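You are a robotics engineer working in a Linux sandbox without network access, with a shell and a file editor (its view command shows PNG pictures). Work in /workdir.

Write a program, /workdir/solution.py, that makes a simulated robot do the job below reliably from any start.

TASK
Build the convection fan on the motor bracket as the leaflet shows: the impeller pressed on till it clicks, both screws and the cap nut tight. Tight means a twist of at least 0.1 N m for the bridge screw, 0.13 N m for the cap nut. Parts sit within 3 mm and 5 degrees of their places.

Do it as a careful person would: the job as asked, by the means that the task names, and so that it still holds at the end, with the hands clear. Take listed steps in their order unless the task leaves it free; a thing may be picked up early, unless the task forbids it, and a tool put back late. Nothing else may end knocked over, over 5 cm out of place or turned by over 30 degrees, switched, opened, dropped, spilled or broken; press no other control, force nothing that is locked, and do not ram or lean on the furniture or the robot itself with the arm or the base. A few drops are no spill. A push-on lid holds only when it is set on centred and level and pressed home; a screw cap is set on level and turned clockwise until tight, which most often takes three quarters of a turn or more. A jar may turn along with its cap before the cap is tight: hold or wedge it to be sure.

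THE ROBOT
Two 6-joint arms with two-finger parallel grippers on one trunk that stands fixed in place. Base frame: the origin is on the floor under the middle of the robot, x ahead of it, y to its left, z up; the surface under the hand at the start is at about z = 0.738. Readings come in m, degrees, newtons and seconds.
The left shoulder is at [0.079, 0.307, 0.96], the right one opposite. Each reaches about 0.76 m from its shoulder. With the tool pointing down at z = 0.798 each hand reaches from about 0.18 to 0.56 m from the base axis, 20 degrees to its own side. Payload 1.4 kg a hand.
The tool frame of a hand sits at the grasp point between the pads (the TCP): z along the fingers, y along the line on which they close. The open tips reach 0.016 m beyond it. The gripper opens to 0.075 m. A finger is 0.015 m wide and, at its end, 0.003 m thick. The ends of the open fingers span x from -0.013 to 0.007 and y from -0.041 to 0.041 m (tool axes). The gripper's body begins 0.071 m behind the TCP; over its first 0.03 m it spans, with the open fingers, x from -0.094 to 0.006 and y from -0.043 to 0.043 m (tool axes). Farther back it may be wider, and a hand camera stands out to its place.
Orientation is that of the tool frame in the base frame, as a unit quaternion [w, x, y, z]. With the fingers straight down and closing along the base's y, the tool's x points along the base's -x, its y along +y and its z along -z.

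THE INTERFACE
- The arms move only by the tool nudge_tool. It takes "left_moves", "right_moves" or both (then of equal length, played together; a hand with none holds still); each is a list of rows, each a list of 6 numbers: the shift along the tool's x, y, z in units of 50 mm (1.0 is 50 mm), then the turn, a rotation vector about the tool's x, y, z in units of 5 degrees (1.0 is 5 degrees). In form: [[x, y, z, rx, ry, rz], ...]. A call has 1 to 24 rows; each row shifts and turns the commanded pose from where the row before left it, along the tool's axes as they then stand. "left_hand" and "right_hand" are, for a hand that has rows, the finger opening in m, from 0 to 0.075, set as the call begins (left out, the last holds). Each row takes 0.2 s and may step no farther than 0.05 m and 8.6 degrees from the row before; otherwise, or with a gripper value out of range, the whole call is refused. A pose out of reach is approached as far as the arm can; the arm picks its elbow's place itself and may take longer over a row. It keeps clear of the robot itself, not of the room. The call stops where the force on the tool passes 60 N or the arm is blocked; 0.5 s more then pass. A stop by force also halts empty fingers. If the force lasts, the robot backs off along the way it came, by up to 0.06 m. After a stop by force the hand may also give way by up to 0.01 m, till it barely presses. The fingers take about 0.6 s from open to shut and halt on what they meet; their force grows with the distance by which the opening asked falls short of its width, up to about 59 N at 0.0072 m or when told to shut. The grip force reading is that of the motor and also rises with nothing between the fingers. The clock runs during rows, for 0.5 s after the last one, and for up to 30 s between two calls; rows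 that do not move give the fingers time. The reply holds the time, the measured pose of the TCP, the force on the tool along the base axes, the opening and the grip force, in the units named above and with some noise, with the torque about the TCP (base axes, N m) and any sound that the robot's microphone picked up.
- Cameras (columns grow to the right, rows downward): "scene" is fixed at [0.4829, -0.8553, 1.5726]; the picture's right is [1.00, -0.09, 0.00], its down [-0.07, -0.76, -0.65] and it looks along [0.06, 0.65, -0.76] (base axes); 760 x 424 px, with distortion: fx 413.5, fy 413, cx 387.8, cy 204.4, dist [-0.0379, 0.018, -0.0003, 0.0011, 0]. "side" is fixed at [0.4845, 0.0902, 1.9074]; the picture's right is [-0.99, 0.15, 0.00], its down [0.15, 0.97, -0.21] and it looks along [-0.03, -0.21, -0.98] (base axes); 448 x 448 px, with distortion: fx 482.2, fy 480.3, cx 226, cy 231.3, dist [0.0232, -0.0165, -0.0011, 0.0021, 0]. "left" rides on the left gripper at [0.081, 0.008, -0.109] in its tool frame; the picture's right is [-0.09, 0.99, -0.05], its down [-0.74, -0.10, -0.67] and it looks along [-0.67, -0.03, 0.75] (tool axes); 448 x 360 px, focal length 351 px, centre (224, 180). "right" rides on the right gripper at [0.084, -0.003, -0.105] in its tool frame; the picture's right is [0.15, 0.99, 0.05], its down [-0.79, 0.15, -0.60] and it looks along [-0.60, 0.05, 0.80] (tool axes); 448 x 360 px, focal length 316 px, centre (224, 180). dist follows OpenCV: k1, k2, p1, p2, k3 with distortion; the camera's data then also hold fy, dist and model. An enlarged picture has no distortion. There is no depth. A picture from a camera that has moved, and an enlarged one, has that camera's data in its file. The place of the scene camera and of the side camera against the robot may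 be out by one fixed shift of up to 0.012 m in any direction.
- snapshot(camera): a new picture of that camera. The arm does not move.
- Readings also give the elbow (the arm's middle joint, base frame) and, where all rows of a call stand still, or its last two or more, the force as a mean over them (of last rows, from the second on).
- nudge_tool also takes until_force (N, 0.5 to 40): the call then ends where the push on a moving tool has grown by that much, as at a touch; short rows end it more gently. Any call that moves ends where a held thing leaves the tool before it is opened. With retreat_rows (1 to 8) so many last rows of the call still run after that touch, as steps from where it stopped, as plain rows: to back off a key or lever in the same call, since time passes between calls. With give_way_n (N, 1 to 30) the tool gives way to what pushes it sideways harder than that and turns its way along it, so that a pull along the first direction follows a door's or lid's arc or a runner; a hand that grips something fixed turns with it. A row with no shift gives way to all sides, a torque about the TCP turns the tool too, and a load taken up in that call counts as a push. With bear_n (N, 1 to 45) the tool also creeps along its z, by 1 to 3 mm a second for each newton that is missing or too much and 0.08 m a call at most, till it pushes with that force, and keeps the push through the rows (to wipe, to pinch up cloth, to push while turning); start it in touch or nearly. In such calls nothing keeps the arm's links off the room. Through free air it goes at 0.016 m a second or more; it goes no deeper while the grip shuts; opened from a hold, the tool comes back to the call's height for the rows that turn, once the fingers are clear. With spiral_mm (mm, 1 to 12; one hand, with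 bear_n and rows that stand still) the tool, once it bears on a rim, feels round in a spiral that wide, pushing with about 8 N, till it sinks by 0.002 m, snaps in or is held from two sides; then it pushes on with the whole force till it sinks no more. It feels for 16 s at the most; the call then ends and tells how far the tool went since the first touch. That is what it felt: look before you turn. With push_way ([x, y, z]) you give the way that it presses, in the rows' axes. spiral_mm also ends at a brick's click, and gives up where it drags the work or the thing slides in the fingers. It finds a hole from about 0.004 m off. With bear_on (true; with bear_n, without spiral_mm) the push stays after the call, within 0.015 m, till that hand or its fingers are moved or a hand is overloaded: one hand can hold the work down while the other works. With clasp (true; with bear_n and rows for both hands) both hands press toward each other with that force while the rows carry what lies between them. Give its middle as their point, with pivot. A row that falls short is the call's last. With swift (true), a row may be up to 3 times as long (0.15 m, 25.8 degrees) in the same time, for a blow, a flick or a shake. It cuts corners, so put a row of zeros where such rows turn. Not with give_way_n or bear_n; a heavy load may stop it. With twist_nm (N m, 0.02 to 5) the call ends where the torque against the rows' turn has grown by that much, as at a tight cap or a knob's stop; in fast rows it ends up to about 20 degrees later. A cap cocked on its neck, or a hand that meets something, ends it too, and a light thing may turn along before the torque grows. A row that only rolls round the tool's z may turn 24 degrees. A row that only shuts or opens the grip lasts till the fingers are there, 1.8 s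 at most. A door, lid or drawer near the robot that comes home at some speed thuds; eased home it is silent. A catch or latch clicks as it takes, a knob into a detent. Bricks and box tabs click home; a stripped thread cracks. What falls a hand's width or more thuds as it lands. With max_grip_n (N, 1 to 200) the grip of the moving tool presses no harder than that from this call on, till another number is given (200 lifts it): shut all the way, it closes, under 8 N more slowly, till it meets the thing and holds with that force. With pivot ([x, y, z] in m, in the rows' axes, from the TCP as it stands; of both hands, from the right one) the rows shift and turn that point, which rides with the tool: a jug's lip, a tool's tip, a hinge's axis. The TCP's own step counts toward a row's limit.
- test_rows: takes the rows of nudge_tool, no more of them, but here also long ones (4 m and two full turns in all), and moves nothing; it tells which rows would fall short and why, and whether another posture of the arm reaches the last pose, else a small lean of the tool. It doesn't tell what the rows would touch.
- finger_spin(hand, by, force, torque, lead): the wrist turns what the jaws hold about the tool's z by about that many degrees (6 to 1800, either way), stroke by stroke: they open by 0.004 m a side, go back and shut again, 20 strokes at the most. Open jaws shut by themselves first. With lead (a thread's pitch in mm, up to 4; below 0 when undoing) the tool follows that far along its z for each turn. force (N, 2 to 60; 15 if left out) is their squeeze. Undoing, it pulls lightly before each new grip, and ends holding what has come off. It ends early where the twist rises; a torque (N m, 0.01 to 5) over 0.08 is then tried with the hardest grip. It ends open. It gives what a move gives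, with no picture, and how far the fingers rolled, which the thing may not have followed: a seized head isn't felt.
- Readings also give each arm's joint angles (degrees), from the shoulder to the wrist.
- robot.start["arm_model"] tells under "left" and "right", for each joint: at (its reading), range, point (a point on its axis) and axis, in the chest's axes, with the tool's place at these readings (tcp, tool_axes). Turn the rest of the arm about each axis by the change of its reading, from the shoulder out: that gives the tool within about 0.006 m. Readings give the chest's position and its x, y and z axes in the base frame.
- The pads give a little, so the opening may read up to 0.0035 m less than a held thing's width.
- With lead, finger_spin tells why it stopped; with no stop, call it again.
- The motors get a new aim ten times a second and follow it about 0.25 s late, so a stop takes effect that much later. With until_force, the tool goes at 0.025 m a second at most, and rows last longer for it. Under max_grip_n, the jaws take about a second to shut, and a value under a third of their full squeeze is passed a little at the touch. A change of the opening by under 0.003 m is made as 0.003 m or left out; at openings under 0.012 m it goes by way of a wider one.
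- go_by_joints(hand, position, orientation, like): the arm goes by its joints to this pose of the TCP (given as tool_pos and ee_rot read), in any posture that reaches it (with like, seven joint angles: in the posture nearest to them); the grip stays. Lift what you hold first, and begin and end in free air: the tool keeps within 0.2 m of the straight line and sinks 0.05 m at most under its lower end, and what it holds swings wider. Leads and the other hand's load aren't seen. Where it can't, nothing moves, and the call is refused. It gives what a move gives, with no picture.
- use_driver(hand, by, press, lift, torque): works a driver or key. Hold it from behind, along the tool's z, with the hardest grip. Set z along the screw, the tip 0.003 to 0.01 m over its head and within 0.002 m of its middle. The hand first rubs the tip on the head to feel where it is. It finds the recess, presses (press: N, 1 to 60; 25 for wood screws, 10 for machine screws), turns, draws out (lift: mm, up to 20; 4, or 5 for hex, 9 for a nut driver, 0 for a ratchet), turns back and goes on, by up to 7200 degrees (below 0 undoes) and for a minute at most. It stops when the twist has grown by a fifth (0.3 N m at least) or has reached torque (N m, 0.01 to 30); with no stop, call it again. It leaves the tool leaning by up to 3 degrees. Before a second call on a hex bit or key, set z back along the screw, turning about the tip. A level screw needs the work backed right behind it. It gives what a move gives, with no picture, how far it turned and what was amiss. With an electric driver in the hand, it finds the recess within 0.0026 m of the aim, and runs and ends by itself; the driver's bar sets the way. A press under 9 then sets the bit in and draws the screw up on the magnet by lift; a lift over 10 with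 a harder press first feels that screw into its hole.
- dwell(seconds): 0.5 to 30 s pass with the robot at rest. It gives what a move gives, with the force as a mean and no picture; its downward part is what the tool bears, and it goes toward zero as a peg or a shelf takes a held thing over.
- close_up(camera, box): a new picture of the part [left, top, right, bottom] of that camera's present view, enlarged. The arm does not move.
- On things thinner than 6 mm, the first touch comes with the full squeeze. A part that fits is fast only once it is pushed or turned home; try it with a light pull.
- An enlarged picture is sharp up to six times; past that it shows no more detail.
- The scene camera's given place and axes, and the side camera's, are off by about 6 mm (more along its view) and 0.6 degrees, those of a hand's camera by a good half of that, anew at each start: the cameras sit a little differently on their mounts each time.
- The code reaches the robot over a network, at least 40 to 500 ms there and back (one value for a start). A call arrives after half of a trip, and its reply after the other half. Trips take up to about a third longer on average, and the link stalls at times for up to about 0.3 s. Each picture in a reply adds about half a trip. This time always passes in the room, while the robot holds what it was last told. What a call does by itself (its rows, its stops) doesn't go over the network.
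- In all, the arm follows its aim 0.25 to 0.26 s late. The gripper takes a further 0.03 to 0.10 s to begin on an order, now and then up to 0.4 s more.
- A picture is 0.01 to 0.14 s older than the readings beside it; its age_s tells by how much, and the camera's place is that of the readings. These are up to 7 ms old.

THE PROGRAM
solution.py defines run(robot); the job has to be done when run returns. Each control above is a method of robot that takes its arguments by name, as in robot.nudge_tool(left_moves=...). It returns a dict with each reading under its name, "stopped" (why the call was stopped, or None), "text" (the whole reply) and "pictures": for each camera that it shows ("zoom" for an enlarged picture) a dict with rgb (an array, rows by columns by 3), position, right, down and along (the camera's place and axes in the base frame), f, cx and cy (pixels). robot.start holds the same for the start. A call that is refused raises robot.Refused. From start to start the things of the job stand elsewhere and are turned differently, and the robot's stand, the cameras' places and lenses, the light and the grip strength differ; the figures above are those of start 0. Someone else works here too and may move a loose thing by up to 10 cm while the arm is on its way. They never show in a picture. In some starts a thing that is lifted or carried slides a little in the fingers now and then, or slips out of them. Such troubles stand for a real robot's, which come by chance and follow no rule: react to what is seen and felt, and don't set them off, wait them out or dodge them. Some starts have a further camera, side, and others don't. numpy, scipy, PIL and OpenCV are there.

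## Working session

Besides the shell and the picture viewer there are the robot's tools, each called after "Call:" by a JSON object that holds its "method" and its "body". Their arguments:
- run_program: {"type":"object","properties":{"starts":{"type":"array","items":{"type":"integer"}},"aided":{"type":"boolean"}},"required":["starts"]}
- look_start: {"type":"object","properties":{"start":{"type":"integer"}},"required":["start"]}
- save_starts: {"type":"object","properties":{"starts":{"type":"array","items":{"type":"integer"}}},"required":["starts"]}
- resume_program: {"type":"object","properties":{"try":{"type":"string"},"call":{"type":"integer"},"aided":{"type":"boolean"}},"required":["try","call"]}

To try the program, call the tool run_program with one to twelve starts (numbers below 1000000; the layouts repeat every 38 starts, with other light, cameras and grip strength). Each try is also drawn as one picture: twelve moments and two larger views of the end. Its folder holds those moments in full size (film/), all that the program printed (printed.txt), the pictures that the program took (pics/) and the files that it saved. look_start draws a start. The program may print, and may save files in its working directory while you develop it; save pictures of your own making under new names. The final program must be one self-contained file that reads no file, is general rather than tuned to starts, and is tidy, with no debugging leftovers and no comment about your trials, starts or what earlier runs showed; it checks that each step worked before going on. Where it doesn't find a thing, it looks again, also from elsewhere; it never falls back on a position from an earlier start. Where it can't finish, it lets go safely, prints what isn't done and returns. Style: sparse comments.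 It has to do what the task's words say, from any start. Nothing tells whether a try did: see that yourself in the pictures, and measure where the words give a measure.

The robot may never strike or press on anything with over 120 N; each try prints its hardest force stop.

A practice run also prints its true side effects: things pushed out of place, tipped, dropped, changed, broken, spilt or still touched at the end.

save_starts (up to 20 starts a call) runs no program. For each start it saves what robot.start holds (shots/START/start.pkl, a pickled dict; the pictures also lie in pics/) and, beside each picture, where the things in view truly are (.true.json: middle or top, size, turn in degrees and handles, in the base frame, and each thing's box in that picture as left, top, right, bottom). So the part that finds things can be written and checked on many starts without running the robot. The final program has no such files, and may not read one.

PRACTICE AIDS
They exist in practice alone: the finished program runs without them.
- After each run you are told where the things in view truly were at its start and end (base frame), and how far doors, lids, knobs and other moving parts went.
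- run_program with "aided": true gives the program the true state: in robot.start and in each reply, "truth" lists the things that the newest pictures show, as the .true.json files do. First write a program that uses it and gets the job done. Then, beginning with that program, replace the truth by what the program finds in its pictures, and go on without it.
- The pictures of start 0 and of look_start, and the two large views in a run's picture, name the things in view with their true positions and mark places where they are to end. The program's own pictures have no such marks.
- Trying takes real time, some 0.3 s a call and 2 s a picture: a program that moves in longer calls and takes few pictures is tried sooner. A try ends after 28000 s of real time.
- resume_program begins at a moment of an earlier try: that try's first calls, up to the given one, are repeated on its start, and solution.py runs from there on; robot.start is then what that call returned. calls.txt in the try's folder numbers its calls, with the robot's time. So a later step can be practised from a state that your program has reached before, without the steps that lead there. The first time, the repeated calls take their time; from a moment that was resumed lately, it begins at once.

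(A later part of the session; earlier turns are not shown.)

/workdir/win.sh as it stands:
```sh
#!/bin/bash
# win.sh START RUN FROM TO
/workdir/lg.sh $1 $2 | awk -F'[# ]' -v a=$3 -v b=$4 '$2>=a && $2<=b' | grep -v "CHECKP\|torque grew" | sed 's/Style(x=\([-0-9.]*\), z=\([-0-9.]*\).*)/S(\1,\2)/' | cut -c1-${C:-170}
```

```bash
cd /workdir && sed -n 266,398p src/j_skills.py; ./win.sh 5 040 600 800 | cut -c1-220 | head -60
```

```text
        if not self.look(arm, thing, thing.doubt(deviations(6, 0, 0, 6), pivot=thing.middle), np.pi):
            self.examine(None, thing)
            self.travel(arm, at(*way, UP * 0.03), SHUT)
        arm.relax()
        arm.go(at(*way, UP * 4 * MM), 5 * MM)
        arm.trim(TIP, apply(at(*way, UP * 4 * MM), TIP), MM, tries=3)
        arm.go(at(*way, -UP * MM), 2 * MM, free=False)
        say('draw', (apply(arm.pose(), TIP) - thing.place()) / MM, arm.reply[arm.side + '_contact_force'], tr(thing.kind))
        arm.go(at(*way, shift), 3 * MM, free=False, push=0.5 if way[3].any() else 2 + thing.weight)
        say('drawn', (apply(arm.pose(), TIP) - thing.place()) / MM, arm.reply[arm.side + '_contact_force'], tr(thing.kind))
        thing.fix(self.top, pose(shift) @ thing.pose())
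        thing.loosen(thing.doubt(deviations(6, 0.3, 0.1, 3), pivot=thing.middle))
        self.withdraw(arm)
        self.examine(arm, thing)
        return True


def plumb(point, turn):
    """The tool's pose with the fingers straight down and their tips at a point."""
    return pose(point, hand_axes(turn)) @ pose(-TIP)


class Spinner:
    """Turns a screw or the nut with the fingers, stroke by stroke."""

    def __init__(self, arm, seat, spot, turns, opening):
        self.arm, self.seat, self.spot, self.turns, self.opening = arm, seat, spot, turns, opening
        self.shift, self.idle = np.zeros(3), [0.04] * 4

    def route(self):
        return [self.arm.joints(plumb(self.spot + self.shift, turn)) for turn in self.turns]

    def twist(self):
        return self.arm.torque - np.mean(self.idle)

    def holding(self):
        """Whether the part is between the jaws. If so, it has drawn them toward its axis, and the strokes follow."""
        T, held = self.arm.pose(), self.arm.width > self.opening - 0.014
        pull = T[:2, 1] * (T[:2, 1] @ (apply(T, TIP) - self.spot - self.shift)[:2])
        self.shift[:2] = np.clip(self.shift[:2] + 0.5 * held * pull, -4 * MM, 4 * MM)
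        return held

    def regrip(self, route, lift=0.0):
        arm = self.arm
        if len(self.idle) % 4 == 0:
            arm.relax()
        arm.grip(self.opening, 1)
        arm.follow([q for q in route[:0:-1] if q[5] < arm.q[5]] + route[:1], rest=0, free=False)
        self.idle.append(-arm.torque)
        goal = np.append((self.spot + self.shift)[:2], apply(arm.pose(), TIP)[2] + lift)
        arm.trim(TIP, goal, 0.5 * MM if lift else 1.3 * MM, lower=lift > 0, tries=2)
        arm.grip(0, 2)
        say('regrip', apply(inv(arm.pose()), self.spot + self.shift) / MM, self.shift / MM, round(arm.width / MM, 1), arm.reply[arm.side + '_grasp_force'])
        if not self.holding():
            raise Trouble('the fingers find nothing to turn')

    def stroke(self, limit):
        """Turns until the twist reaches the limit. Tells whether it did."""
        arm, start = self.arm, self.arm.q[5]
        ended = arm.follow(self.route(), rest=0, free=False, twist_nm=limit)
        self.seat.turned += arm.q[5] - start
        say('stroke', ended, round((arm.q[5] - start) / DEG), round(self.seat.turned / TURN, 2), (apply(arm.pose(), TIP) - self.spot) / MM, round(arm.width / MM, 1), arm.torque, rel(self.seat.part), tr('rotor')[:1] and tr('rotor')[0][1], tr('bracket'))
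        return self.holding() and not ended

    def drive_screw(self):
        """Turns until the twist has been ample for some strokes. Tells whether it was felt; the fingers may slip early.

        Fingertips that rub on the bridge stop the hand, too, so a stop is tried again with a higher grip."""
        seat, work, felt, stopped = self.seat, 0, False, False
        last = max(6.2 * TURN, seat.turned + TURN)
        while work < 0.33 and seat.turned < last and len(self.idle) < 80:
            self.regrip(self.route(), stopped * MM)
            before, again, stopped = seat.turned, stopped, self.stroke(0.22)
            if stopped:
                work += (again and seat.turned > 3.4 * TURN) + 0.15 * (seat.turned > 4.7 * TURN)
            else:
                work = max(work + (seat.turned - before) * (min(self.twist(), 0.19) - 0.06), 0) * (seat.turned > 4.7 * TURN)
                self.shift[2] = np.clip(self.shift[2] - 0.5 * (apply(self.arm.pose(), TIP) - self.spot)[2], -2 * MM, 2 * MM)
            felt |= work > 0.08
        return felt

    def drive_nut(self):
        """Turns until the twist stops the hand, and then tries in small steps whether the nut stands an ample twist."""
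        last, firm = max(8 * TURN, self.seat.turned + 1.5 * TURN), 0
        while firm < 2 and self.seat.turned < last and len(self.idle) < 60:
            self.regrip(self.route())
            if self.stroke(0.14):
                stops, twists = self.route()[max(len(self.turns) // 2 - 3, 0):][:7], []
                self.regrip(stops)
                for q in [q for pair in zip(stops, stops[1:]) for q in np.linspace(*pair, 3)[1:]]:
                    self.arm.follow([q], free=False)
                    twists.append(self.twist())
                    say('prove', twists[-1], rel(self.seat.part), tr('rotor')[:1] and tr('rotor')[0][1], tr('impeller'))
                    if twists[-1] > 0.21:
                        return True
                firm += np.mean(twists[-4:]) > 0.12
        return firm > 0


class Fitter(Hands):
    """Threads parts on to the fan, presses them home and turns them tight."""

    def __init__(self, robot):
        super().__init__(robot)
        self.mounted = {}

    def inspect(self, arm, guide, rim, cameras=()):
        """Measures the held part and what stands round the rim that it is to meet. Tells whether any of that was seen."""
        thing = arm.held
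        middle = thing.place(thing.middle * [1, 1, min(1, 0.02 / thing.middle[2])])
        centre, radius = (middle + rim) / 2, norm(middle - rim) / 2 + min(thing.size, 0.06) + 4 * MM
        view = self.zoom(arm.side, centre, radius)
        self.check_held(arm, view)
        seen = self.measure_others(view, rim, radius + 0.03, thing, guide, arm)
        for camera in cameras:
            view = self.zoom(camera, centre, radius)
            self.measure(view, thing, least=0.55)
            seen += self.measure_others(view, rim, radius + 0.03, thing)
        return bool(seen)

    def wiggle(self, arm, T, size):
        """Leans lightly downward and shakes the held part to and fro about the tool pose T."""
        q, rows = arm.joints(T), []
        down, keyed = arm.downward(PAD)[0], arm.held.kind in KEYED
        for k, (a, b) in enumerate([(1, 0), (0, 1), (1, 1), (1, -1)]):
            for side in (1, -1):
                way = np.array([0, 1, 0, a * side, b * side, keyed * side * (-1) ** (k // 2)])
                shift = way * [0, 0, 0, size / 0.24, size / 0.2, size / 0.3] + down * (2 + k) * MM
                rows += arm.rows_to(arm.command(q + shift, way)) + [STILL]
        arm.send(rows + arm.rows_to(arm.command(q)))

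    def touch(self, arm, guide, spot, over):
        """Learns the held part's height by setting it down on a spot of the guide."""
#604 seated True [-25.93 -0.08 55.97] [-0.04 -0.1 ] T(-26,0,57 y109 t0)
#604 STEADY right ((-0.06), 0.04) [45.84 50. 90. ] 2.17 [ 37.91 79.18 -47.7 22.84 -42.15 40.79]
#611 steady [-67.24 44.36 8.4 ] [1.5, 0.7, 8.4] [([379, 138, 769], -117.0, 0)]
#611 TIGHTEN left 90.06 2.06
#621 regrip [-1.41 -0.46 16.97] [0. 0. 0.] 9.7 58.0
#624 stroke False 7 0.02 [ 0.03 -2.13 1.26] 9.7 0.01 T(-26,0,57 y102 t0) -69.0 [([379, 138, 769], -117.0, 0)]
#629 regrip [ 0.8 -0.68 17.09] [ 0.04 -0.03 0. ] 9.7 57.8
#632 stroke False 27 0.09 [0.6 0.72 1.11] 9.7 0.03 T(-26,0,57 y75 t0) -69.0 [([379, 138, 769], -117.0, 0)]
#637 regrip [-0.31 -0.12 16.96] [-0.09 -0.14 0. ] 9.7 58.0
#640 stroke False 6 0.11 [ 0.15 -0.97 1.45] 9.7 0.0 T(-26,0,57 y68 t0) -68.0 [([379, 138, 769], -117.0, 0)]
#645 regrip [ 0.58 -0.01 19.13] [ 0.05 -0.16 0. ] 9.7 58.3
#648 stroke False 27 0.19 [0.49 0.29 3.08] 9.7 0.01 T(-26,0,56 y43 t0) -68.0 [([379, 138, 769], -117.0, 0)]
#654 regrip [ 1.4 0.28 18.8 ] [ 0.13 -0.2 0. ] 9.8 58.1
#657 stroke False 6 0.2 [ 0.15 -0.21 2.7 ] 9.8 0.02 T(-26,0,56 y37 t0) -68.0 [([379, 138, 769], -117.0, 0)]
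#662 regrip [-0.66 -0.29 17.45] [ 0.2 -0.2 0. ] 9.8 57.4
#665 stroke False 4 0.21 [-0.06 -1.14 1.67] 9.8 0.02 T(-26,0,56 y33 t0) -68.0 [([379, 138, 769], -117.0, 0)]
#670 regrip [-0.66 -0.56 17.22] [ 0.03 -0.2 0. ] 9.9 58.1
#673 stroke False 6 0.23 [ 0.06 -0.99 1.24] 9.9 0.06 T(-26,0,56 y28 t0) -68.0 [([379, 138, 769], -117.0, 0)]
#678 regrip [ 0.1 0.16 17.83] [-0.05 -0.22 0. ] 9.9 58.2
#681 stroke False 7 0.25 [ 0.15 -0.74 1.96] 9.9 0.0 T(-26,0,56 y20 t0) -68.0 [([379, 138, 769], -117.0, 0)]
#686 regrip [ 1.1 -0.05 17.38] [ 0.12 -0.23 0. ] 9.7 58.4
#689 stroke False 7 0.27 [0.31 0.66 1.32] 9.7 0.05 T(-26,0,56 y12 t0) -68.0 [([379, 138, 769], -117.0, 0)]
#693 regrip [-0.39 -0.43 18.15] [ 0.14 -0.23 0. ] 9.7 57.8
#696 stroke False 8 0.29 [-0.18 -0.51 2.24] 9.7 0.05 T(-26,0,56 y5 t0) -68.0 [([379, 138, 769], -117.0, 0)]
#701 regrip [ 0.68 -0.08 17.07] [-0.11 -0.23 0. ] 9.8 58.2
#704 stroke False 7 0.31 [-0.32 -0.96 1.3 ] 9.8 -0.02 T(-26,0,56 y-1 t0) -68.0 [([379, 138, 769], -117.0, 0)]
#709 regrip [ 0.72 -0.36 18.27] [-0.19 -0.22 0. ] 9.9 58.0
#712 stroke False 5 0.33 [-0.41 0.1 1.87] 9.9 0.01 T(-25,-1,56 y-6 t0) -68.0 [([379, 138, 769], -117.0, 0)]
#718 regrip [ 0.52 0.31 18.11] [-0.4 -0.22 0. ] 9.8 58.0
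#721 stroke False 6 0.34 [0.4 0.72 2.32] 9.8 0.02 T(-26,0,56 y-13 t0) -68.0 [([379, 138, 769], -117.0, 0)]
#726 regrip [ 0.45 0.36 18.41] [ 0.02 -0.25 0. ] 9.7 57.7
#729 stroke False 54 0.49 [-0.06 -0.03 1.96] 9.7 0.02 T(-26,0,56 y-70 t0) -68.0 [([379, 138, 769], -117.0, 0)]
#734 regrip [ 0.94 -0.27 17.08] [ 0.11 -0.11 0. ] 9.7 58.4
#737 stroke False 3 0.5 [0.1 1.31 1.18] 9.7 -0.02 T(-26,0,56 y-73 t0) -68.0 [([379, 138, 769], -117.0, 0)]
#742 regrip [ 0.01 -0.49 17.7 ] [-0. -0.11 0. ] 9.7 58.1
#745 stroke False 3 0.51 [-0.15 0.13 2. ] 9.7 0.02 T(-26,0,56 y-77 t0) -68.0 [([379, 138, 769], -117.0, 0)]
#751 regrip [ 0.63 -0.13 17.18] [-0.21 -0.11 0. ] 9.7 57.9
#754 stroke False 6 0.52 [-0.27 -0.32 1.35] 9.7 0.05 T(-26,0,56 y-83 t0) -68.0 [([379, 138, 769], -117.0, 0)]
#759 regrip [-0.13 -0.37 18.01] [-0.26 -0.11 0. ] 9.8 57.7
#762 stroke False 7 0.55 [-0.54 -1.12 1.9 ] 9.8 0.01 T(-25,-1,56 y-88 t0) -68.0 [([379, 138, 769], -117.0, 0)]
#767 regrip [ 0.19 0.15 19.08] [-0.42 -0.11 0. ] 9.9 57.4
#770 stroke False 13 0.58 [-0.33 -0.9 3.26] 9.9 0.02 T(-25,-1,56 y-101 t0) -68.0 [([379, 138, 769], -117.0, 0)]
#775 regrip [ 0.36 -0.02 17.09] [-0.25 -0.14 0. ] 9.7 58.5
#778 stroke False 5 0.6 [-0.44 -0.94 1.29] 9.7 0.06 T(-25,-1,56 y-107 t0) -68.0 [([379, 138, 769], -117.0, 0)]
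#784 regrip [ 0.23 0.88 19.27] [-0.31 -0.13 0. ] 9.7 57.8
#787 stroke False 27 0.67 [-0.4 -0.39 3.05] 9.7 0.02 T(-25,-1,56 y-134 t0) -68.0 [([379, 138, 769], -117.0, 0)]
#792 regrip [ 1.33 -0.03 17.64] [-0.03 -0.06 0. ] 9.8 57.9
#795 stroke False 4 0.68 [-0.32 0.29 1.27] 9.8 -0.01 T(-25,-1,56 y-138 t0) -68.0 [([379, 138, 769], -117.0, 0)]
#800 regrip [-0.61 -0.1 18.2 ] [-0.2 -0.04 0. ] 9.8 57.9
```

```bash
cd /workdir && cat src/f_arm.py; ls runs/040_start5 | head; sed -n 620,626p runs/040_start5/calls.txt | cut -c1-600; grep -n "^#62[0-9]" runs/040_start5/log.txt | cut -c1-400
```

```text
# ---------------------------------------------------------------- arms

STILL = [0.0] * 6
ROW = np.repeat([0.05, 5 * DEG], 3)
WOBBLE = deviations(0.7, 0.7, 0.15, 0.15)
SAG = np.array([0, 0.4, 0.1, 1.3, 1.4, 0]) * DEG
LASH = np.array([0.13, 0.06, 0.02, 0.04, 0.1, 0.06]) * DEG
RATTLE = np.array([0.08, 0.04, 0.03, 0.04, 0.06, 0.04]) * DEG
STIFFNESS = np.array([80, 80, 80, 10, 10, 10])
FRICTION = np.array([0.42, 0, 0, 0.72, 0.72, 0.72]) * DEG
LOADED_FRICTION = np.array([0, 1.1, 1.0, 1.2, 1.2, 0]) * DEG
UNEVEN = np.array([0.06, 0.13, 0.18, 0.14, 0.08, 0.08, 0.04, 0.08, 0.1, 0.1, 0.06, 0.06]) * DEG


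def camera_pose(picture):
    U, _, V = np.linalg.svd(np.array([picture['right'], picture['down'], picture['along']], float).T)
    return pose(picture['position'], U @ V)


class Drag(Belief):
    """Learns how far the command has to run ahead of each joint, against friction and the weight in the hand."""

    def __init__(self):
        super().__init__()
        self.lasting, self.local, self.weight = self.add(UNEVEN + 0.03 * DEG), self.add(UNEVEN), self.add([0])

    def lead(self, load, lever, way):
        bias, band = (self.x[self.lasting] + self.x[self.local]).reshape(2, 6)
        return bias + way * (band + FRICTION + LOADED_FRICTION * abs(load)) + self.x[self.weight] * lever / STIFFNESS

    def carry(self, weight):
        self.fade(self.weight, 0, (0.45 * weight) ** 2)
        self.x[self.weight] = weight


class Arm:
    """Moves one arm by its joints, makes up for their friction and tells where the tool truly is."""
    busy, parked, partner = False, False, None

    def __init__(self, robot, side, belief):
        self.robot, self.side, self.belief, self.drag = robot, side, belief, Drag()
        self.mirror = 1 if side == 'right' else -1
        model = robot.start['arm_model'][side]
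        self.base = np.array(model['point'][0]) * [1, 1, 0] + robot.start['chest position']
        self.q, self.play, self.held, self.hold = self.angles(model['at']), np.zeros(6), None, None
        self.offset = belief.add(np.array([0.5, 0.7, 0.6, 3, 2.5, 2.5]) * DEG)
        self.sag = belief.add(np.array([0, 0.3, 0.4, 0.5, 0.8, 0.1]) * DEG)
        self.stand = belief.add(deviations(14, 12, 0.8, 0.1))
        self.wobble, self.rattle = belief.add(WOBBLE), belief.add(RATTLE)
        trimmed = pose(self.base + [0.35, 0, -0.08], hand_axes(0))
        self.settle(inverse(trimmed, self.base))
        belief.learn(lambda: (self.pose() - trimmed)[:3, 3], self.slots(), np.eye(3) / (2.5 * MM) ** 2)
        self.read(robot.start)
        self.aim, self.heard = forward(self.q, self.base), ''
        tool = pose(robot.start[side + '_tool_pos'], (np.array(model['tool_axes']) @ robot.start['chest axes']).T)
        lens = robot.start['pictures'][side]
        self.mount, self.field = twist(untwist(inv(tool) @ camera_pose(lens))), np.array([lens['cx'], lens['cy']]) / lens['f']
        self.camera = Frame(belief, self, self.mount, deviations(2.5, 3, 0.4, 0.4))
        eye = self.mount[:3, 3] / MM
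        cube = apply(pose(eye, self.mount[:3, :3]), list(itertools.product((-12, 12), (-12, 12), (-24, 0))))
        boom = [(x, eye[1] + y, eye[2] + z) for x in (-20, eye[0]) for y in (-8, 8) for z in (-16, -3)]
        self.hulls = HAND_HULLS + [Hull(cube), Hull(boom)]
        self.corners = np.vstack([hull.corners for hull in self.hulls])

    def angles(self, j):
        return np.array([self.mirror * j[0], j[1], j[3] - 90, j[4], self.mirror * (j[5] - 90), self.mirror * j[6]]) * DEG

    def read(self, reply):
        self.reply = reply
        q = self.angles(reply[self.side + '_joint angles'])
        T = forward(q, self.base)
        R = Rotation.from_quat(np.roll(reply[self.side + '_ee_rot'], -1)).as_matrix()
        miss = untwist(pose(reply[self.side + '_tool_pos'] - T[:3, 3], R @ T[:3, :3].T))
        weight = np.array([17, 17, 17, 1, 1, 1])
        J = jacobian(q, self.base) * weight[:, None]
        self.settle(q + solve(J.T @ J + np.eye(6), J.T @ (miss * weight)))
        self.width, self.torque = reply[self.side + '_grip_width'], reply[self.side + '_wrist_torque'][2]

    def settle(self, q):
        step, self.q = q - self.q, q
        self.play = np.clip(self.play + np.where(abs(step) > 0.1 * DEG, step / (0.1 * DEG), 0), -1, 1)
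        self.load = self.loads(q)[0]
        keep = np.exp(-abs(step).max() / (40 * DEG))
        self.belief.fade(self.wobble, keep, np.diag(WOBBLE ** 2) * (1 - keep ** 2))
        self.drag.fade(self.drag.local, keep, np.diag(UNEVEN ** 2) * (1 - keep ** 2))
        self.shake(np.exp(-abs(step).max() / (3 * DEG)))

    def shake(self, keep=0.0, size=1.0):
        self.belief.fade(self.rattle, keep, np.diag((size * RATTLE) ** 2) * (1 - keep ** 2))

    def loads(self, q):
        """How heavily gravity loads each joint, and the joints' levers to the fingertips."""
        places, axes, T = chain(q, self.base)
        arms = apply(T, [(-0.04, 0, -0.12), (0, 0, 0.012)])[:, None] - places
        hand, tips = axes[:, 0] * arms[..., 1] - axes[:, 1] * arms[..., 0]
        return -(hand + tips * self.drag.x[self.drag.weight] / 16) / 0.3, tips

    def error(self, load):
        return self.belief.x[self.offset] + self.belief.x[self.rattle] - LASH * self.play + (self.belief.x[self.sag] + SAG) * load

    def root(self):
        x = self.belief.x[self.stand]
        return pose(self.base + x[:3], rot(x[3:]))

    def pose(self, q=None):
        q = self.q + self.error(self.load) if q is None else q + self.error(self.loads(q)[0])
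        return self.root() @ forward(q, np.zeros(3)) @ twist(self.belief.x[self.wobble])

    def slots(self):
        return self.offset + self.sag + self.stand + self.wobble + self.rattle

    def joints(self, T):
        """The joint readings at which the tool is truly at T."""
        q = inverse(inv(self.root()) @ T @ twist(-self.belief.x[self.wobble]), np.zeros(3))
        return q - self.error(self.loads(q - self.belief.x[self.offset])[0])

    def command(self, q, way=0, push=0):
        """The joint command under which joints that move this way arrive at q, with that push downward."""
        load, lever = self.loads(q)
        lead = self.drag.lead(load, lever, way) - push * lever / STIFFNESS
        return np.clip(q + lead, LOWEST - 1.5 * DEG, HIGHEST + 2 * DEG)

    def rows_to(self, q):
        start, goal = self.aim, forward(q, self.base)
        x = untwist(inv(start) @ goal)
        rows, n = [], int(max(norm(x[:3]) / 0.048, norm(x[3:]) / (8.3 * DEG))) + 1
        for k in range(n):
            row = untwist(inv(self.aim) @ between(start, goal, (k + 1) / n))
            self.aim = self.aim @ twist(row)
            rows.append((row / ROW).tolist())
        return rows

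    def send(self, rows, opening=None, **options):
        """Plays rows. Tells whether they ran to their end; a stop that was not asked for is trouble."""
        if opening is not None:
            options[self.side + '_hand'] = float(np.clip(opening, 0, 0.075))
        for k in range(0, len(rows), 24):
            reply = self.robot.nudge_tool(**{self.side + '_moves': rows[k:k + 24]}, **options)
            options.pop(self.side + '_hand', None)
            self.read(reply)
            self.heard += ' '.join(line for line in reply['text'].split('\n') if line.startswith('heard'))
            if reply['stopped'] or 'out of reach' in reply['text']:
                self.resume()
                if 'torque' in (reply['stopped'] or '') or 'left the tool' in (reply['stopped'] or '') and not self.held:
                    return False
                raise Trouble(f'the {self.side} arm was stopped: {reply["stopped"] or "out of reach"}')
        return True

    def follow(self, route, opening=None, rest=1, free=True, push=0, **options):
        """Goes through a list of joint readings, a row or more for each."""
        rows, last, way, run = [], self.q, np.zeros(6), np.zeros(6)
        least = (0.1 if len(route) > 1 else 0.02) * DEG
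        for k, q in enumerate(route):
            ahead = route[min(k + 1, len(route) - 1)] - last
            ahead = np.where(abs(ahead) > 0.2 * DEG, ahead, route[-1] - last)
            turned = np.where(abs(ahead) > least, np.sign(ahead), way)
            run = np.where(turned == way, run, 0) + abs(q - last)
            way = turned
            if k == 0:
                rows += self.rows_to(self.command(last, 0.8 * way))
            command = self.command(q + LASH * (way - self.play) * abs(way), way, push)
            rows += self.rows_to(command)
            last = q
        ended = self.send(rows + [STILL] * rest, opening, **options)
        if ended and free and rest:
            loads = self.loads(last)
            self.drag.learn(lambda: self.drag.lead(*loads, way) - command + self.q, list(range(len(self.drag.x))),
                            np.diag((run > (0.7 * DEG if len(route) > 1 else least)) / (0.14 * DEG) ** 2))
        return ended

    def trim(self, point, goal, tolerance, yaw=None, lower=True, tries=8):
        """Brings a point of the tool to the goal by wrist and shoulder; without `lower`, all but the shoulder's part."""
        for _ in range(tries):
            T, J, step = self.pose(), jacobian(self.q, self.base, point), np.zeros(6)
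            miss = np.append(goal - apply(T, point), 0 if yaw is None else wrap(yaw - bearing(T[:3, 1])))
            step[[1, 3, 4, 5]] = solve(np.vstack([J[:3], np.eye(6)[5] if yaw is None else J[5]])[:, [1, 3, 4, 5]], miss)
            rates = J[:3] if lower else J[:2] - np.outer(J[:2, 1], J[2] / J[2, 1])
            effect = abs(step) * (norm(rates, axis=0) + (yaw is not None) * 0.026 * abs(J[5]))
            say('  trim', effect[[1, 3, 4, 5]] * np.sign(step[[1, 3, 4, 5]]) / MM)
            if effect.max() < tolerance:
                break
            self.follow([np.clip(self.q + step * (effect >= tolerance), LOWEST, HIGHEST)])

    def downward(self, point):
        """The shoulder's turn that lowers a point of the tool by a metre, and the way that the point goes with it."""
        way = jacobian(self.q, self.base, point)[:3, 1]
        return np.eye(6)[1] / -way[2], way / -way[2]

    def rise(self, height, step):
        route = [self.q]
        line = self.line(self.pose(), pose(UP * height) @ self.pose(), step)
        for q in line:
            route.append(q if slack(q) > 0 else lifted(route[-1], height / len(line)))
        self.follow(route[1:])

    def line(self, start, goal, step=0.02):
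        x = untwist(inv(start) @ goal)
        n = int(max(norm(x[:3]) / step, norm(x[3:]) / (6 * DEG))) + 1
        return [self.joints(between(start, goal, (k + 1) / n)) for k in range(n)]

    def go(self, goal, step=0.01, **options):
        route = self.line(self.pose(), goal, step)
        if min(map(slack, route)) < min(slack(self.q), 0) - 1.5 * DEG:
            raise Trouble(f'the {self.side} arm cannot reach that far')
        self.follow(route, **options)

    def aim_at(self, T):
        """Commands a pose outright, so that the errors of many rows do not add up."""
        turn = np.roll(Rotation.from_matrix(T[:3, :3]).as_quat(), 1)
        try:
            self.read(self.robot.go_by_joints(hand=self.side, position=T[:3, 3].tolist(), orientation=turn.tolist()))
            self.aim = T
        except self.robot.Refused as refusal:
            say('REFUSED', refusal)
            self.read(self.robot.nudge_tool(**{self.side + '_moves': self.rows_to(inverse(T, self.base))}))

    def relax(self):
        """Takes all strain off the joints where they stand."""
        self.aim_at(forward(self.command(self.q), self.base))

    def resume(self):
        """A stop sets the commands of both arms to where they are, and so lets them sag."""
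        other, wanted = self.partner, self.partner.aim
        self.aim, other.aim = forward(self.q, self.base), forward(other.q, other.base)
        self.relax()
        other.aim_at(wanted)

    def grip(self, opening, wait=2):
        self.send(self.rows_to(self.command(self.q)) + [STILL] * wait, opening)

    def holding(self):
        return self.held is not None and self.width > max(self.hold.width - 7 * MM, 2 * MM)

    def balls(self, q):
        """Centres and radii of balls round the arm's links, and then round the hand."""
        places, axes, T = chain(q, self.base)
        links = [places[k] + share * (places[k + 1] - places[k]) for k in (1, 2) for share in (0.25, 0.5, 0.75, 1)]
        hand = apply(T, [(-0.045, 0, -0.1), self.mount[:3, 3], (-0.02, 0, -0.025)])
        wrist = [places[4], places[4] - 0.055 * axes[4]]
        return np.vstack([links, wrist, hand]), np.array([55, 55, 55, 60, 60, 55, 50, 50, 50, 52, 70, 35, 55]) * MM

    def surface(self, q):
        """Points on the links and on the shut hand."""
        centres, radii = self.balls(q)
        ways = np.array([way for way in itertools.product((-1, 0, 1), repeat=3) if any(way)])
        links = centres[:-3, None] + radii[:-3, None, None] * ways / norm(ways, axis=1)[:, None]
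        hand = np.vstack([np.linspace(a, b, 7) for hull in self.hulls + FINGER_HULLS
                          for a, b in itertools.combinations(hull.corners, 2)])
        return np.vstack([*links, apply(self.pose(q), np.vstack([hand, hand * [1, -1, 1]]))])

    def distance(self, points, width):
        """How far points in the tool's frame are from the fingers, and from the rest of the hand."""
        folded = points.copy()
        folded[:, 1] = abs(points[:, 1]) - width / 2
        return (np.min([hull.distance(folded) for hull in FINGER_HULLS], 0),
                np.min([hull.distance(points) for hull in self.hulls], 0))

    def hides(self, eye, points, own):
        hidden = np.zeros(len(points), bool)
        if not own:
            rays = points - eye
            for centre, radius in list(zip(*self.balls(self.q)))[:-3]:
                share = (rays @ (centre - eye) / (rays ** 2).sum(1)).clip(0, 1)
                hidden |= norm(eye + share[:, None] * rays - centre, axis=1) < radius
        T = inv(self.pose())
        eye, points = apply(T, eye), apply(T, points)
        hidden |= covered(HAND_HULLS if own else self.hulls, eye, points, 3 * MM)
        shift = np.array([0, self.width / 2, 0])
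        for flip in ([1, 1, 1], [1, -1, 1]):
            hidden |= covered(FINGER_HULLS, eye * flip - shift, points * flip - shift, (0.2 if own else 1.5) * MM)
        return hidden


calls.txt
f0005.jpg
f0006.jpg
f0007.jpg
f0008.jpg
f0009.jpg
f0010.jpg
f0011.jpg
f0012.jpg
f0013.jpg
620 971.4 s nudge_tool
621 972.7 s nudge_tool
622 974.3 s nudge_tool
623 975.2 s go_by_joints
624 976.1 s go_by_joints
625 977.2 s nudge_tool
626 978.6 s nudge_tool
1526:#621 regrip [-1.41 -0.46 16.97] [0. 0. 0.] 9.7 58.0
1527:#622   REPLY nudge_tool stopped in row 5 (left hand): the torque grew by the amount asked; the commanded pose is now the measured one ['stopped in row 5 (left hand): the torque grew by the amount asked; the commanded pose is now the measured one']
1528:#624 stroke False 7 0.02 [ 0.03 -2.13  1.26] 9.7 0.01 T(-26,0,57 y102 t0) -69.0 [([379, 138, 769], -117.0, 0)]
1529:#626   trim [-0.97  1.29  0.82  0.  ]
1530:#627   trim [-0.74  0.81 -0.76  0.  ]
1531:#629 regrip [ 0.8  -0.68 17.09] [ 0.04 -0.03  0.  ] 9.7 57.8
```

```bash
cd /workdir && cat > dev/strokes.py <<'E'
import sys,glob,re
for run in sys.argv[1:]:
  for f in sorted(glob.glob(f'/workdir/runs/{run}_start*/log.txt')):
    cur=None
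    for l in open(f):
        w=l.split()
        if len(w)<2: continue
        if w[1]=='TIGHTEN':
            if cur: print(cur)
            cur=f"{run}/{f.split('_start')[1].split('/')[0]} {w[0]} {w[2]} {float(w[3]):.0f}>{float(w[4]):.0f} "
        elif w[1]=='stroke' and cur:
            cur+= ('.' if w[2]=='True' else f'{w[3]},')
    if cur: print(cur)
E
python3 dev/strokes.py 039 040 | cut -c1-200
```

```text
039/13 #567 right 111>-9 
039/13 #591 right 103>-9 
039/13 #614 right 103>-9 
039/13 #636 right 103>-17 
039/16 #746 right 140>60 ..........................
039/16 #894 right -3>-91 .......................
039/16 #1163 right 137>-87 .........174,.
039/18 #614 right 136>56 ..........................
039/18 #963 right 1>-95 ..............................
039/18 #1080 right 0>-96 .......
039/18 #1279 right 132>-92 .........148,.
039/19 #755 right 159>79 ..........................
039/19 #923 left 18>-102 ........12,
039/19 #972 left 18>-102 .15,
039/19 #998 left 18>-102 .14,
039/19 #1024 left 18>-102 ..13,
039/2 #634 right 138>58 .........................
039/2 #997 right -5>-93 ........................
039/2 #1090 right -5>-93 ...
039/2 #1290 right 135>-89 .........174,.
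039/3 #453 right -16>-96 ...........................
039/3 #620 right 134>46 ..........................
039/3 #868 right 131>-93 .........167,.
039/4 #450 right 138>58 .........................
039/4 #597 right -5>-93 .......................
039/4 #828 right 134>-90 .........164,.
039/5 #585 left 90>2 ....................
039/5 #680 left 94>6 
039/6 #686 right 145>41 ....................
039/6 #775 right 144>32 
039/6 #790 right 144>32 
039/6 #805 right 144>32 
039/6 #821 right 144>32 
039/7 #602 right -5>-93 ......................
039/7 #721 right 138>58 .........................
039/8 #671 left 86>-10 .....................
039/8 #789 left -72>-144 .............................
039/8 #1097 left 83>-141 .........183,.
039/9 #500 left -66>-146 .........................
039/9 #629 left 85>-3 .......................
039/9 #919 left 82>-142 190,.196,.197,.197,.192,.192,.194,.194,.159,.
040/12 #461 left 96>8 4,6,3,5,12,6,6,9,38,3,9,28,.11,26,6,6,7,62,.25,6,5,20,5,27,.5,3,28,5,4,7,78,5,5,.4,71,3,25,.5,19,3,42,.9,7,4,7,28,3,5,.6,.4,23,
040/12 #1003 left -56>-136 51,.8,.10,22,26,6,8,20,7,.10,10,7,65,7,5,10,4,5,4,15,10,12,5,47,4,5,51,6,10,24,9,16,2,57,11,21,7,3,32,8,3,53,10,14,4,33,7,4,4,13,9,4,5,7,45,5,51,5,5,74,6,38,
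040/12 #1740 left 76>-116 ............29,
040/13 #575 left 75>-29 ...................
040/13 #747 left -84>-156 15,..........31,...............12,..
040/13 #1285 left 56>-80 ..26,..14,3,.8,.........76,
040/16 #509 right 140>60 ..........................
040/16 #715 right -3>-91 ........................
040/16 #1123 right 120>-72 .4,..16,4,.9,4,...13,7,4,..36,
040/19 #905 right 159>79 ............................
040/19 #1150 right 24>-72 ......................
040/19 #1442 right 75>-69 .....8,...3,......4,121,
040/19 #1613 right 46>-50 4,
040/38 #700 right 137>57 ....................
040/38 #814 right 121>73 .........
040/39 #671 left -67>-155 .......................
040/39 #906 right 114>-6 .................
040/48 #504 left -68>-140 ..............................
040/48 #723 left 91>-5 ........................
040/48 #1062 left 71>-121 ...........104,
040/5 #611 left 90>2 7,27,6,27,6,4,6,7,7,8,7,5,6,54,3,3,6,7,13,5,27,4,52,3,4,5,8,3,.4,8,41,7,3,17,3,3,24,13,8,3,9,8,4,3,30,19,2,19,4,23,6,3,3,4,5,18,15,4,28,4,6,6,4,17,4,7,4,18,5,7,6,.5,4,30,
040/5 #1251 left 90>2 3,7,4,.4,9,13,3,4,15,5,36,2,30,4,59,
040/5 #1464 left -62>-142 2,2,26,24,15,38,2,4,26,3,19,9,62,5,35,19,9,3,4,3,13,7,36,53,3,6,34,8,12,32,8,3,9,4,.38,3,9,73,6,23,3,11,2,12,73,6,7,3,2,9,31,12,3,5,14,8,8,7,8,4,2,4,8,11,3,5,3,5,9,3,5,4,7,29
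040/5 #2104 left -62>-142 3,3,10,5,12,5,10,.2,2,5,
040/5 #2402 left 70>-122 ...........174,
040/52 #507 left 16>-104 .................
040/52 #651 right 159>79 ..........................
040/52 #1123 right 140>-52 18,27,...19,.......41,
040/6 #555 right 145>41 20,3,3,25,3,14,3,4,5,6,8,6,9,5,5,8,28,3,8,2,14,3,27,4,30,2,12,4,9,4,5,5,33,5,2,.5,6,4,6,5,3,26,5,5,6,54,5,3,8,4,6,5,9,41,3,10,3,4,33,8,4,20,5,6,4,15,5,6,31,4,4,6,9,5,31,
040/6 #1196 right 145>41 3,3,29,4,5,2,3,13,3,9,4,4,9,7,4,4,5,4,28,4,7,34,4,5,5,4,4,10,6,2,6,6,4,13,4,4,26,.3,4,
040/6 #1596 right -22>-86 20,4,2,5,11,51,3,9,2,3,4,3,37,4,3,5,49,7,7,2,3,2,1,2,3,4,5,4,5,5,3,7,5,.39,8,2,11,5,5,4,..4,6,4,.2,2,4,3,5,5,41,6,7,9,8,.4,4,3,..2,3,2,2,8,3,.3,.2,5,3,
040/7 #723 right 3>-93 .....................
040/7 #875 right 137>57 .........................
040/7 #1207 right 118>-74 ...........101,
```

```bash
cd /workdir && ls -d src_* dev/lib0*; grep -n "twist_nm" -B3 -A28 src_039/j_skills.py | cut -c1-200 | head -80; for s in 5 6 12 13 52 7; do echo $s; grep " stroke " runs/040_start$s/log.txt | awk '{for(i=1;i<=NF;i++) if($i ~ /^T\(/) printf "%s ", $(i-1)}' | cut -c1-300; echo; done
```

```text
dev/lib039.py
dev/lib040.py
src_038
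src_039
src_040
505-            if count % 4 == 0:
506-                arm.relax()
507-            idle.append(self.regrip(arm, route(0), opening))
508:            if not self.stroke(arm, seat, route(0), twist_nm=0.14):
509-                stops = route(0)
510-                stops = stops[max(len(stops) // 2 - 3, 0):][:7]
511-                self.regrip(arm, stops, opening)
512-                self.stroke(arm, seat, stops[:1])
513-                torques = []
514-                for q in [q for pair in zip(stops, stops[1:]) for q in np.linspace(*pair, 3)[1:]]:
515-                    arm.follow([q], free=False)
516-                    torques.append(arm.torque - np.mean(idle))
517-                    say('prove', torques[-1], rel(seat.part), tr('rotor')[:1] and tr('rotor')[0][1], tr('impeller'))
518-                    if torques[-1] > 0.21:
519-                        return True
520-                firm += np.mean(torques[-4:]) > 0.12
521-            if firm > 1 or seat.turned > last:
522-                break
523-        return firm > 0
524-
525-    def tighten(self, seat, helper):
526-        """Turns a screw or the nut tight with the fingers, stroke by stroke, while the other hand holds against it."""
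527-        thing, bracket, (tight, level) = seat.part, self.mounted['bracket'], THREADS[seat.kind]
528-        opening = (GRIPS[thing.kind][0].width + 9) * MM
529-
530-        def at(turn, lift=0.0):
531-            return pose(bracket.place([seat.place[0], 0, level + lift]), hand_axes(turn)) @ pose(-TIP)
532-        if seat.kind == 'nut':
533-            self.wedge(helper)
534-        turns, arm = max(((self.sector(arm, Space(self, arm, (thing,)), at(0), thing.place(), opening), arm)
535-                          for arm in self.arms if not arm.busy), key=lambda pair: len(pair[0]) - 2 * (pair[1] is helper))
536-        if len(turns) < 4:
5
0.01 0.03 0.0 0.01 0.02 0.02 0.06 0.0 0.05 0.05 -0.02 0.01 0.02 0.02 -0.02 0.02 0.05 0.01 0.02 0.06 0.02 -0.01 0.04 0.02 0.05 0.04 0.01 0.04 0.02 0.02 0.05 0.06 0.05 0.03 0.01 0.01 -0.02 0.03 0.0 0.05 0.02 0.04 0.01 0.02 0.0 0.06 0.04 0.03 0.03 0.06 0.05 0.03 0.02 0.02 -0.01 0.02 0.0 0.0 0.06 0.03 0

6
0.05 0.06 0.02 0.08 0.06 -0.02 0.01 0.06 0.03 0.0 0.03 0.03 0.0 0.11 0.0 0.04 0.07 0.02 0.03 0.01 0.0 0.04 0.05 0.0 0.04 0.02 0.04 0.01 0.0 0.02 0.04 0.02 0.03 0.05 0.04 0.05 0.0 0.04 0.06 0.03 0.05 0.0 0.03 0.04 0.06 0.05 0.04 0.0 0.03 0.06 0.02 -0.03 0.03 0.01 0.02 0.02 0.04 0.05 0.01 0.05 -0.01 0

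12
0.03 0.01 -0.01 0.03 -0.01 0.07 0.05 0.02 -0.01 0.05 0.04 0.04 0.04 0.03 0.05 0.04 0.05 0.02 0.11 0.06 0.06 0.05 0.01 0.02 0.02 0.03 0.04 0.05 0.04 0.04 0.03 0.03 0.04 0.04 0.04 0.04 0.03 0.1 0.06 0.05 0.02 0.03 0.05 0.1 0.02 0.06 0.08 0.01 0.02 0.03 0.05 0.05 0.02 0.01 0.06 0.07 0.07 0.02 0.04 0.13

13
0.04 0.08 0.07 0.13 0.1 0.08 0.08 0.08 0.07 0.07 0.04 0.07 0.07 0.09 0.11 0.06 0.05 0.16 0.26 0.07 0.03 0.03 0.09 0.01 0.0 0.06 0.05 0.04 0.11 0.05 0.06 0.05 0.03 0.06 0.06 0.05 0.04 0.01 0.06 0.04 0.08 0.08 0.1 0.09 0.02 0.1 0.09 0.17 0.31 0.01 0.03 0.08 0.03 0.04 0.03 -0.01 0.08 0.02 0.0 0.01 0.04

52
0.02 0.06 0.09 0.09 0.0 0.09 0.12 0.09 0.07 0.04 0.09 0.04 0.08 0.06 0.12 0.19 0.29 0.09 0.09 0.06 0.1 0.04 0.06 0.09 0.08 0.11 0.08 0.07 0.1 0.11 0.08 0.1 0.07 0.05 0.09 0.07 0.11 0.03 0.08 0.09 0.18 0.16 0.23 0.0 -0.01 0.03 0.02 0.05 0.01 0.01 0.06 0.04 0.01 0.06 0.01 0.02 -0.05 

7
0.05 0.09 0.05 0.04 0.04 0.06 0.0 0.05 0.04 0.08 0.04 0.07 0.06 0.06 0.06 0.06 0.07 0.06 0.14 0.18 0.29 0.06 0.04 0.05 0.08 0.04 0.04 0.04 0.07 0.05 0.05 0.05 0.05 0.03 0.07 0.11 0.05 0.05 0.04 0.01 0.09 0.06 0.07 0.12 0.2 0.22 0.02 0.03 0.06 0.02 0.04 0.06 0.04 0.05 0.03 0.04 0.05 0.03 
```

```bash
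cd /workdir && sed -n 455,503p src_039/j_skills.py | cut -c1-200; sed -i 's/^/ /;s/^ //' dev/tq.py; cat dev/tq.py
```

```text
            seen = self.measure(view, impeller, impeller.doubt(deviations(0.3, 0.5, 0.3, 4)), 0.5, np.pi)
        self.measure_others(view, bracket.place(), 0.13, bracket)
        return seen

    def sector(self, arm, space, tool, axis, width):
        """The longest run of clockwise turns about a vertical axis through which the hand can take this pose."""
        def free(turn):
            T = yawed(turn, axis) @ pose(-axis) @ tool
            q = arm.joints(T)
            return slack(q) > 2 * DEG and min(space.hand_room(T, width, apply(T, TIP)[2] + 4 * MM), space.link_room(q)) > 3 * MM
        turns = arm.joints(tool)[5] - np.arange(-112, 113, 8) * DEG
        return max((list(run) for good, run in itertools.groupby(turns, free) if good), key=len, default=[])

    def regrip(self, arm, route, opening):
        """Opens the fingers and turns back. Gives the twist that the joints' friction shows in the reading."""
        arm.grip(opening, 1)
        arm.follow([q for q in route[:0:-1] if q[5] < arm.q[5]] + route[:1], rest=0, free=False)
        return -arm.torque

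    def stroke(self, arm, seat, route, **stop):
        """Grips and turns along the route. Tells whether it got to the end."""
        start = arm.q[5]
        ended = arm.follow([arm.q] + route, 0, 0, False, **stop)
        seat.turned += arm.q[5] - start
        say('stroke', ended, round((arm.q[5] - start) / DEG), round(seat.turned / TURN, 2), apply(inv(self.mounted['bracket'].pose()) @ arm.pose(), TIP) / MM, round(arm.width / MM, 1), arm.torque, rel
        if arm.width < (GRIPS[seat.kind][0].width - 5) * MM:
            raise Trouble('the fingers find nothing to turn')
        return ended

    def drive_screw(self, arm, seat, route, opening):
        """Turns until the twist has been ample for some strokes; in the end the fingers slip on the head."""
        idle, work, lift, last = [0.04] * 4, 0, 0, max(7.2 * TURN, seat.turned + 1.5 * TURN)
        for count in range(80):
            if count % 4 == 0:
                arm.relax()
            idle.append(self.regrip(arm, route(lift), opening))
            before = seat.turned
            if self.stroke(arm, seat, route(lift)):
                excess = min(arm.torque - np.mean(idle), 0.19) - 0.06
                work = max(work + (seat.turned - before) * excess, 0) * (seat.turned > 4.3 * TURN)
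                lift -= 0.5 * (apply(inv(self.mounted['bracket'].pose()) @ arm.pose(), TIP)[2] - THREADS['screw'][1])
                lift = np.clip(lift, -2 * MM, 2 * MM)
            if work > 0.33 or seat.turned > last:
                break
        return work > 0.08

    def drive_nut(self, arm, seat, route, opening):
        """Turns until the twist stops the hand, and then tries in small steps whether the nut stands an ample twist."""
        last, idle, firm = max(8 * TURN, seat.turned + 1.5 * TURN), [0.04] * 4, 0
import re,sys,glob
for f in sorted(glob.glob(f'/workdir/runs/{sys.argv[1]}_start*/log.txt')):
    cur=None
    for l in open(f):
        if 'TIGHTEN' in l: cur=[];last=None;tot=0
        elif cur is not None and ' stroke ' in l:
            m=re.search(r'stroke (\w+) (-?\d+) ([-\d.]+) \[.*?\] ([\d.]+) ([-\d.]+) T(?:\(.*? y(-?\d+))?',l)
            y=m[6] and int(m[6]); d=None if y is None or last is None else (last-y+20)%360-20; last=y
            cur.append(f"{'' if m[1]=='True' else '!'}{m[3]}:{float(m[5]):.2f}/{d}"); st=m[2]
        elif cur is not None and ' prove ' in l: cur[-1]+=' p%.2f'%float(l.split()[2]) if len(sys.argv)>2 else ''; p=float(l.split()[2])
        elif cur is not None and re.match(r'#\d+ (tight|TROUBLE)',l):
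            print(f.split('_start')[1].split('/')[0],l.split()[1:4],' '.join(cur[-7:]), 'P%.2f'%p if '!' in ''.join(cur[-3:]) else ''); cur=None
```

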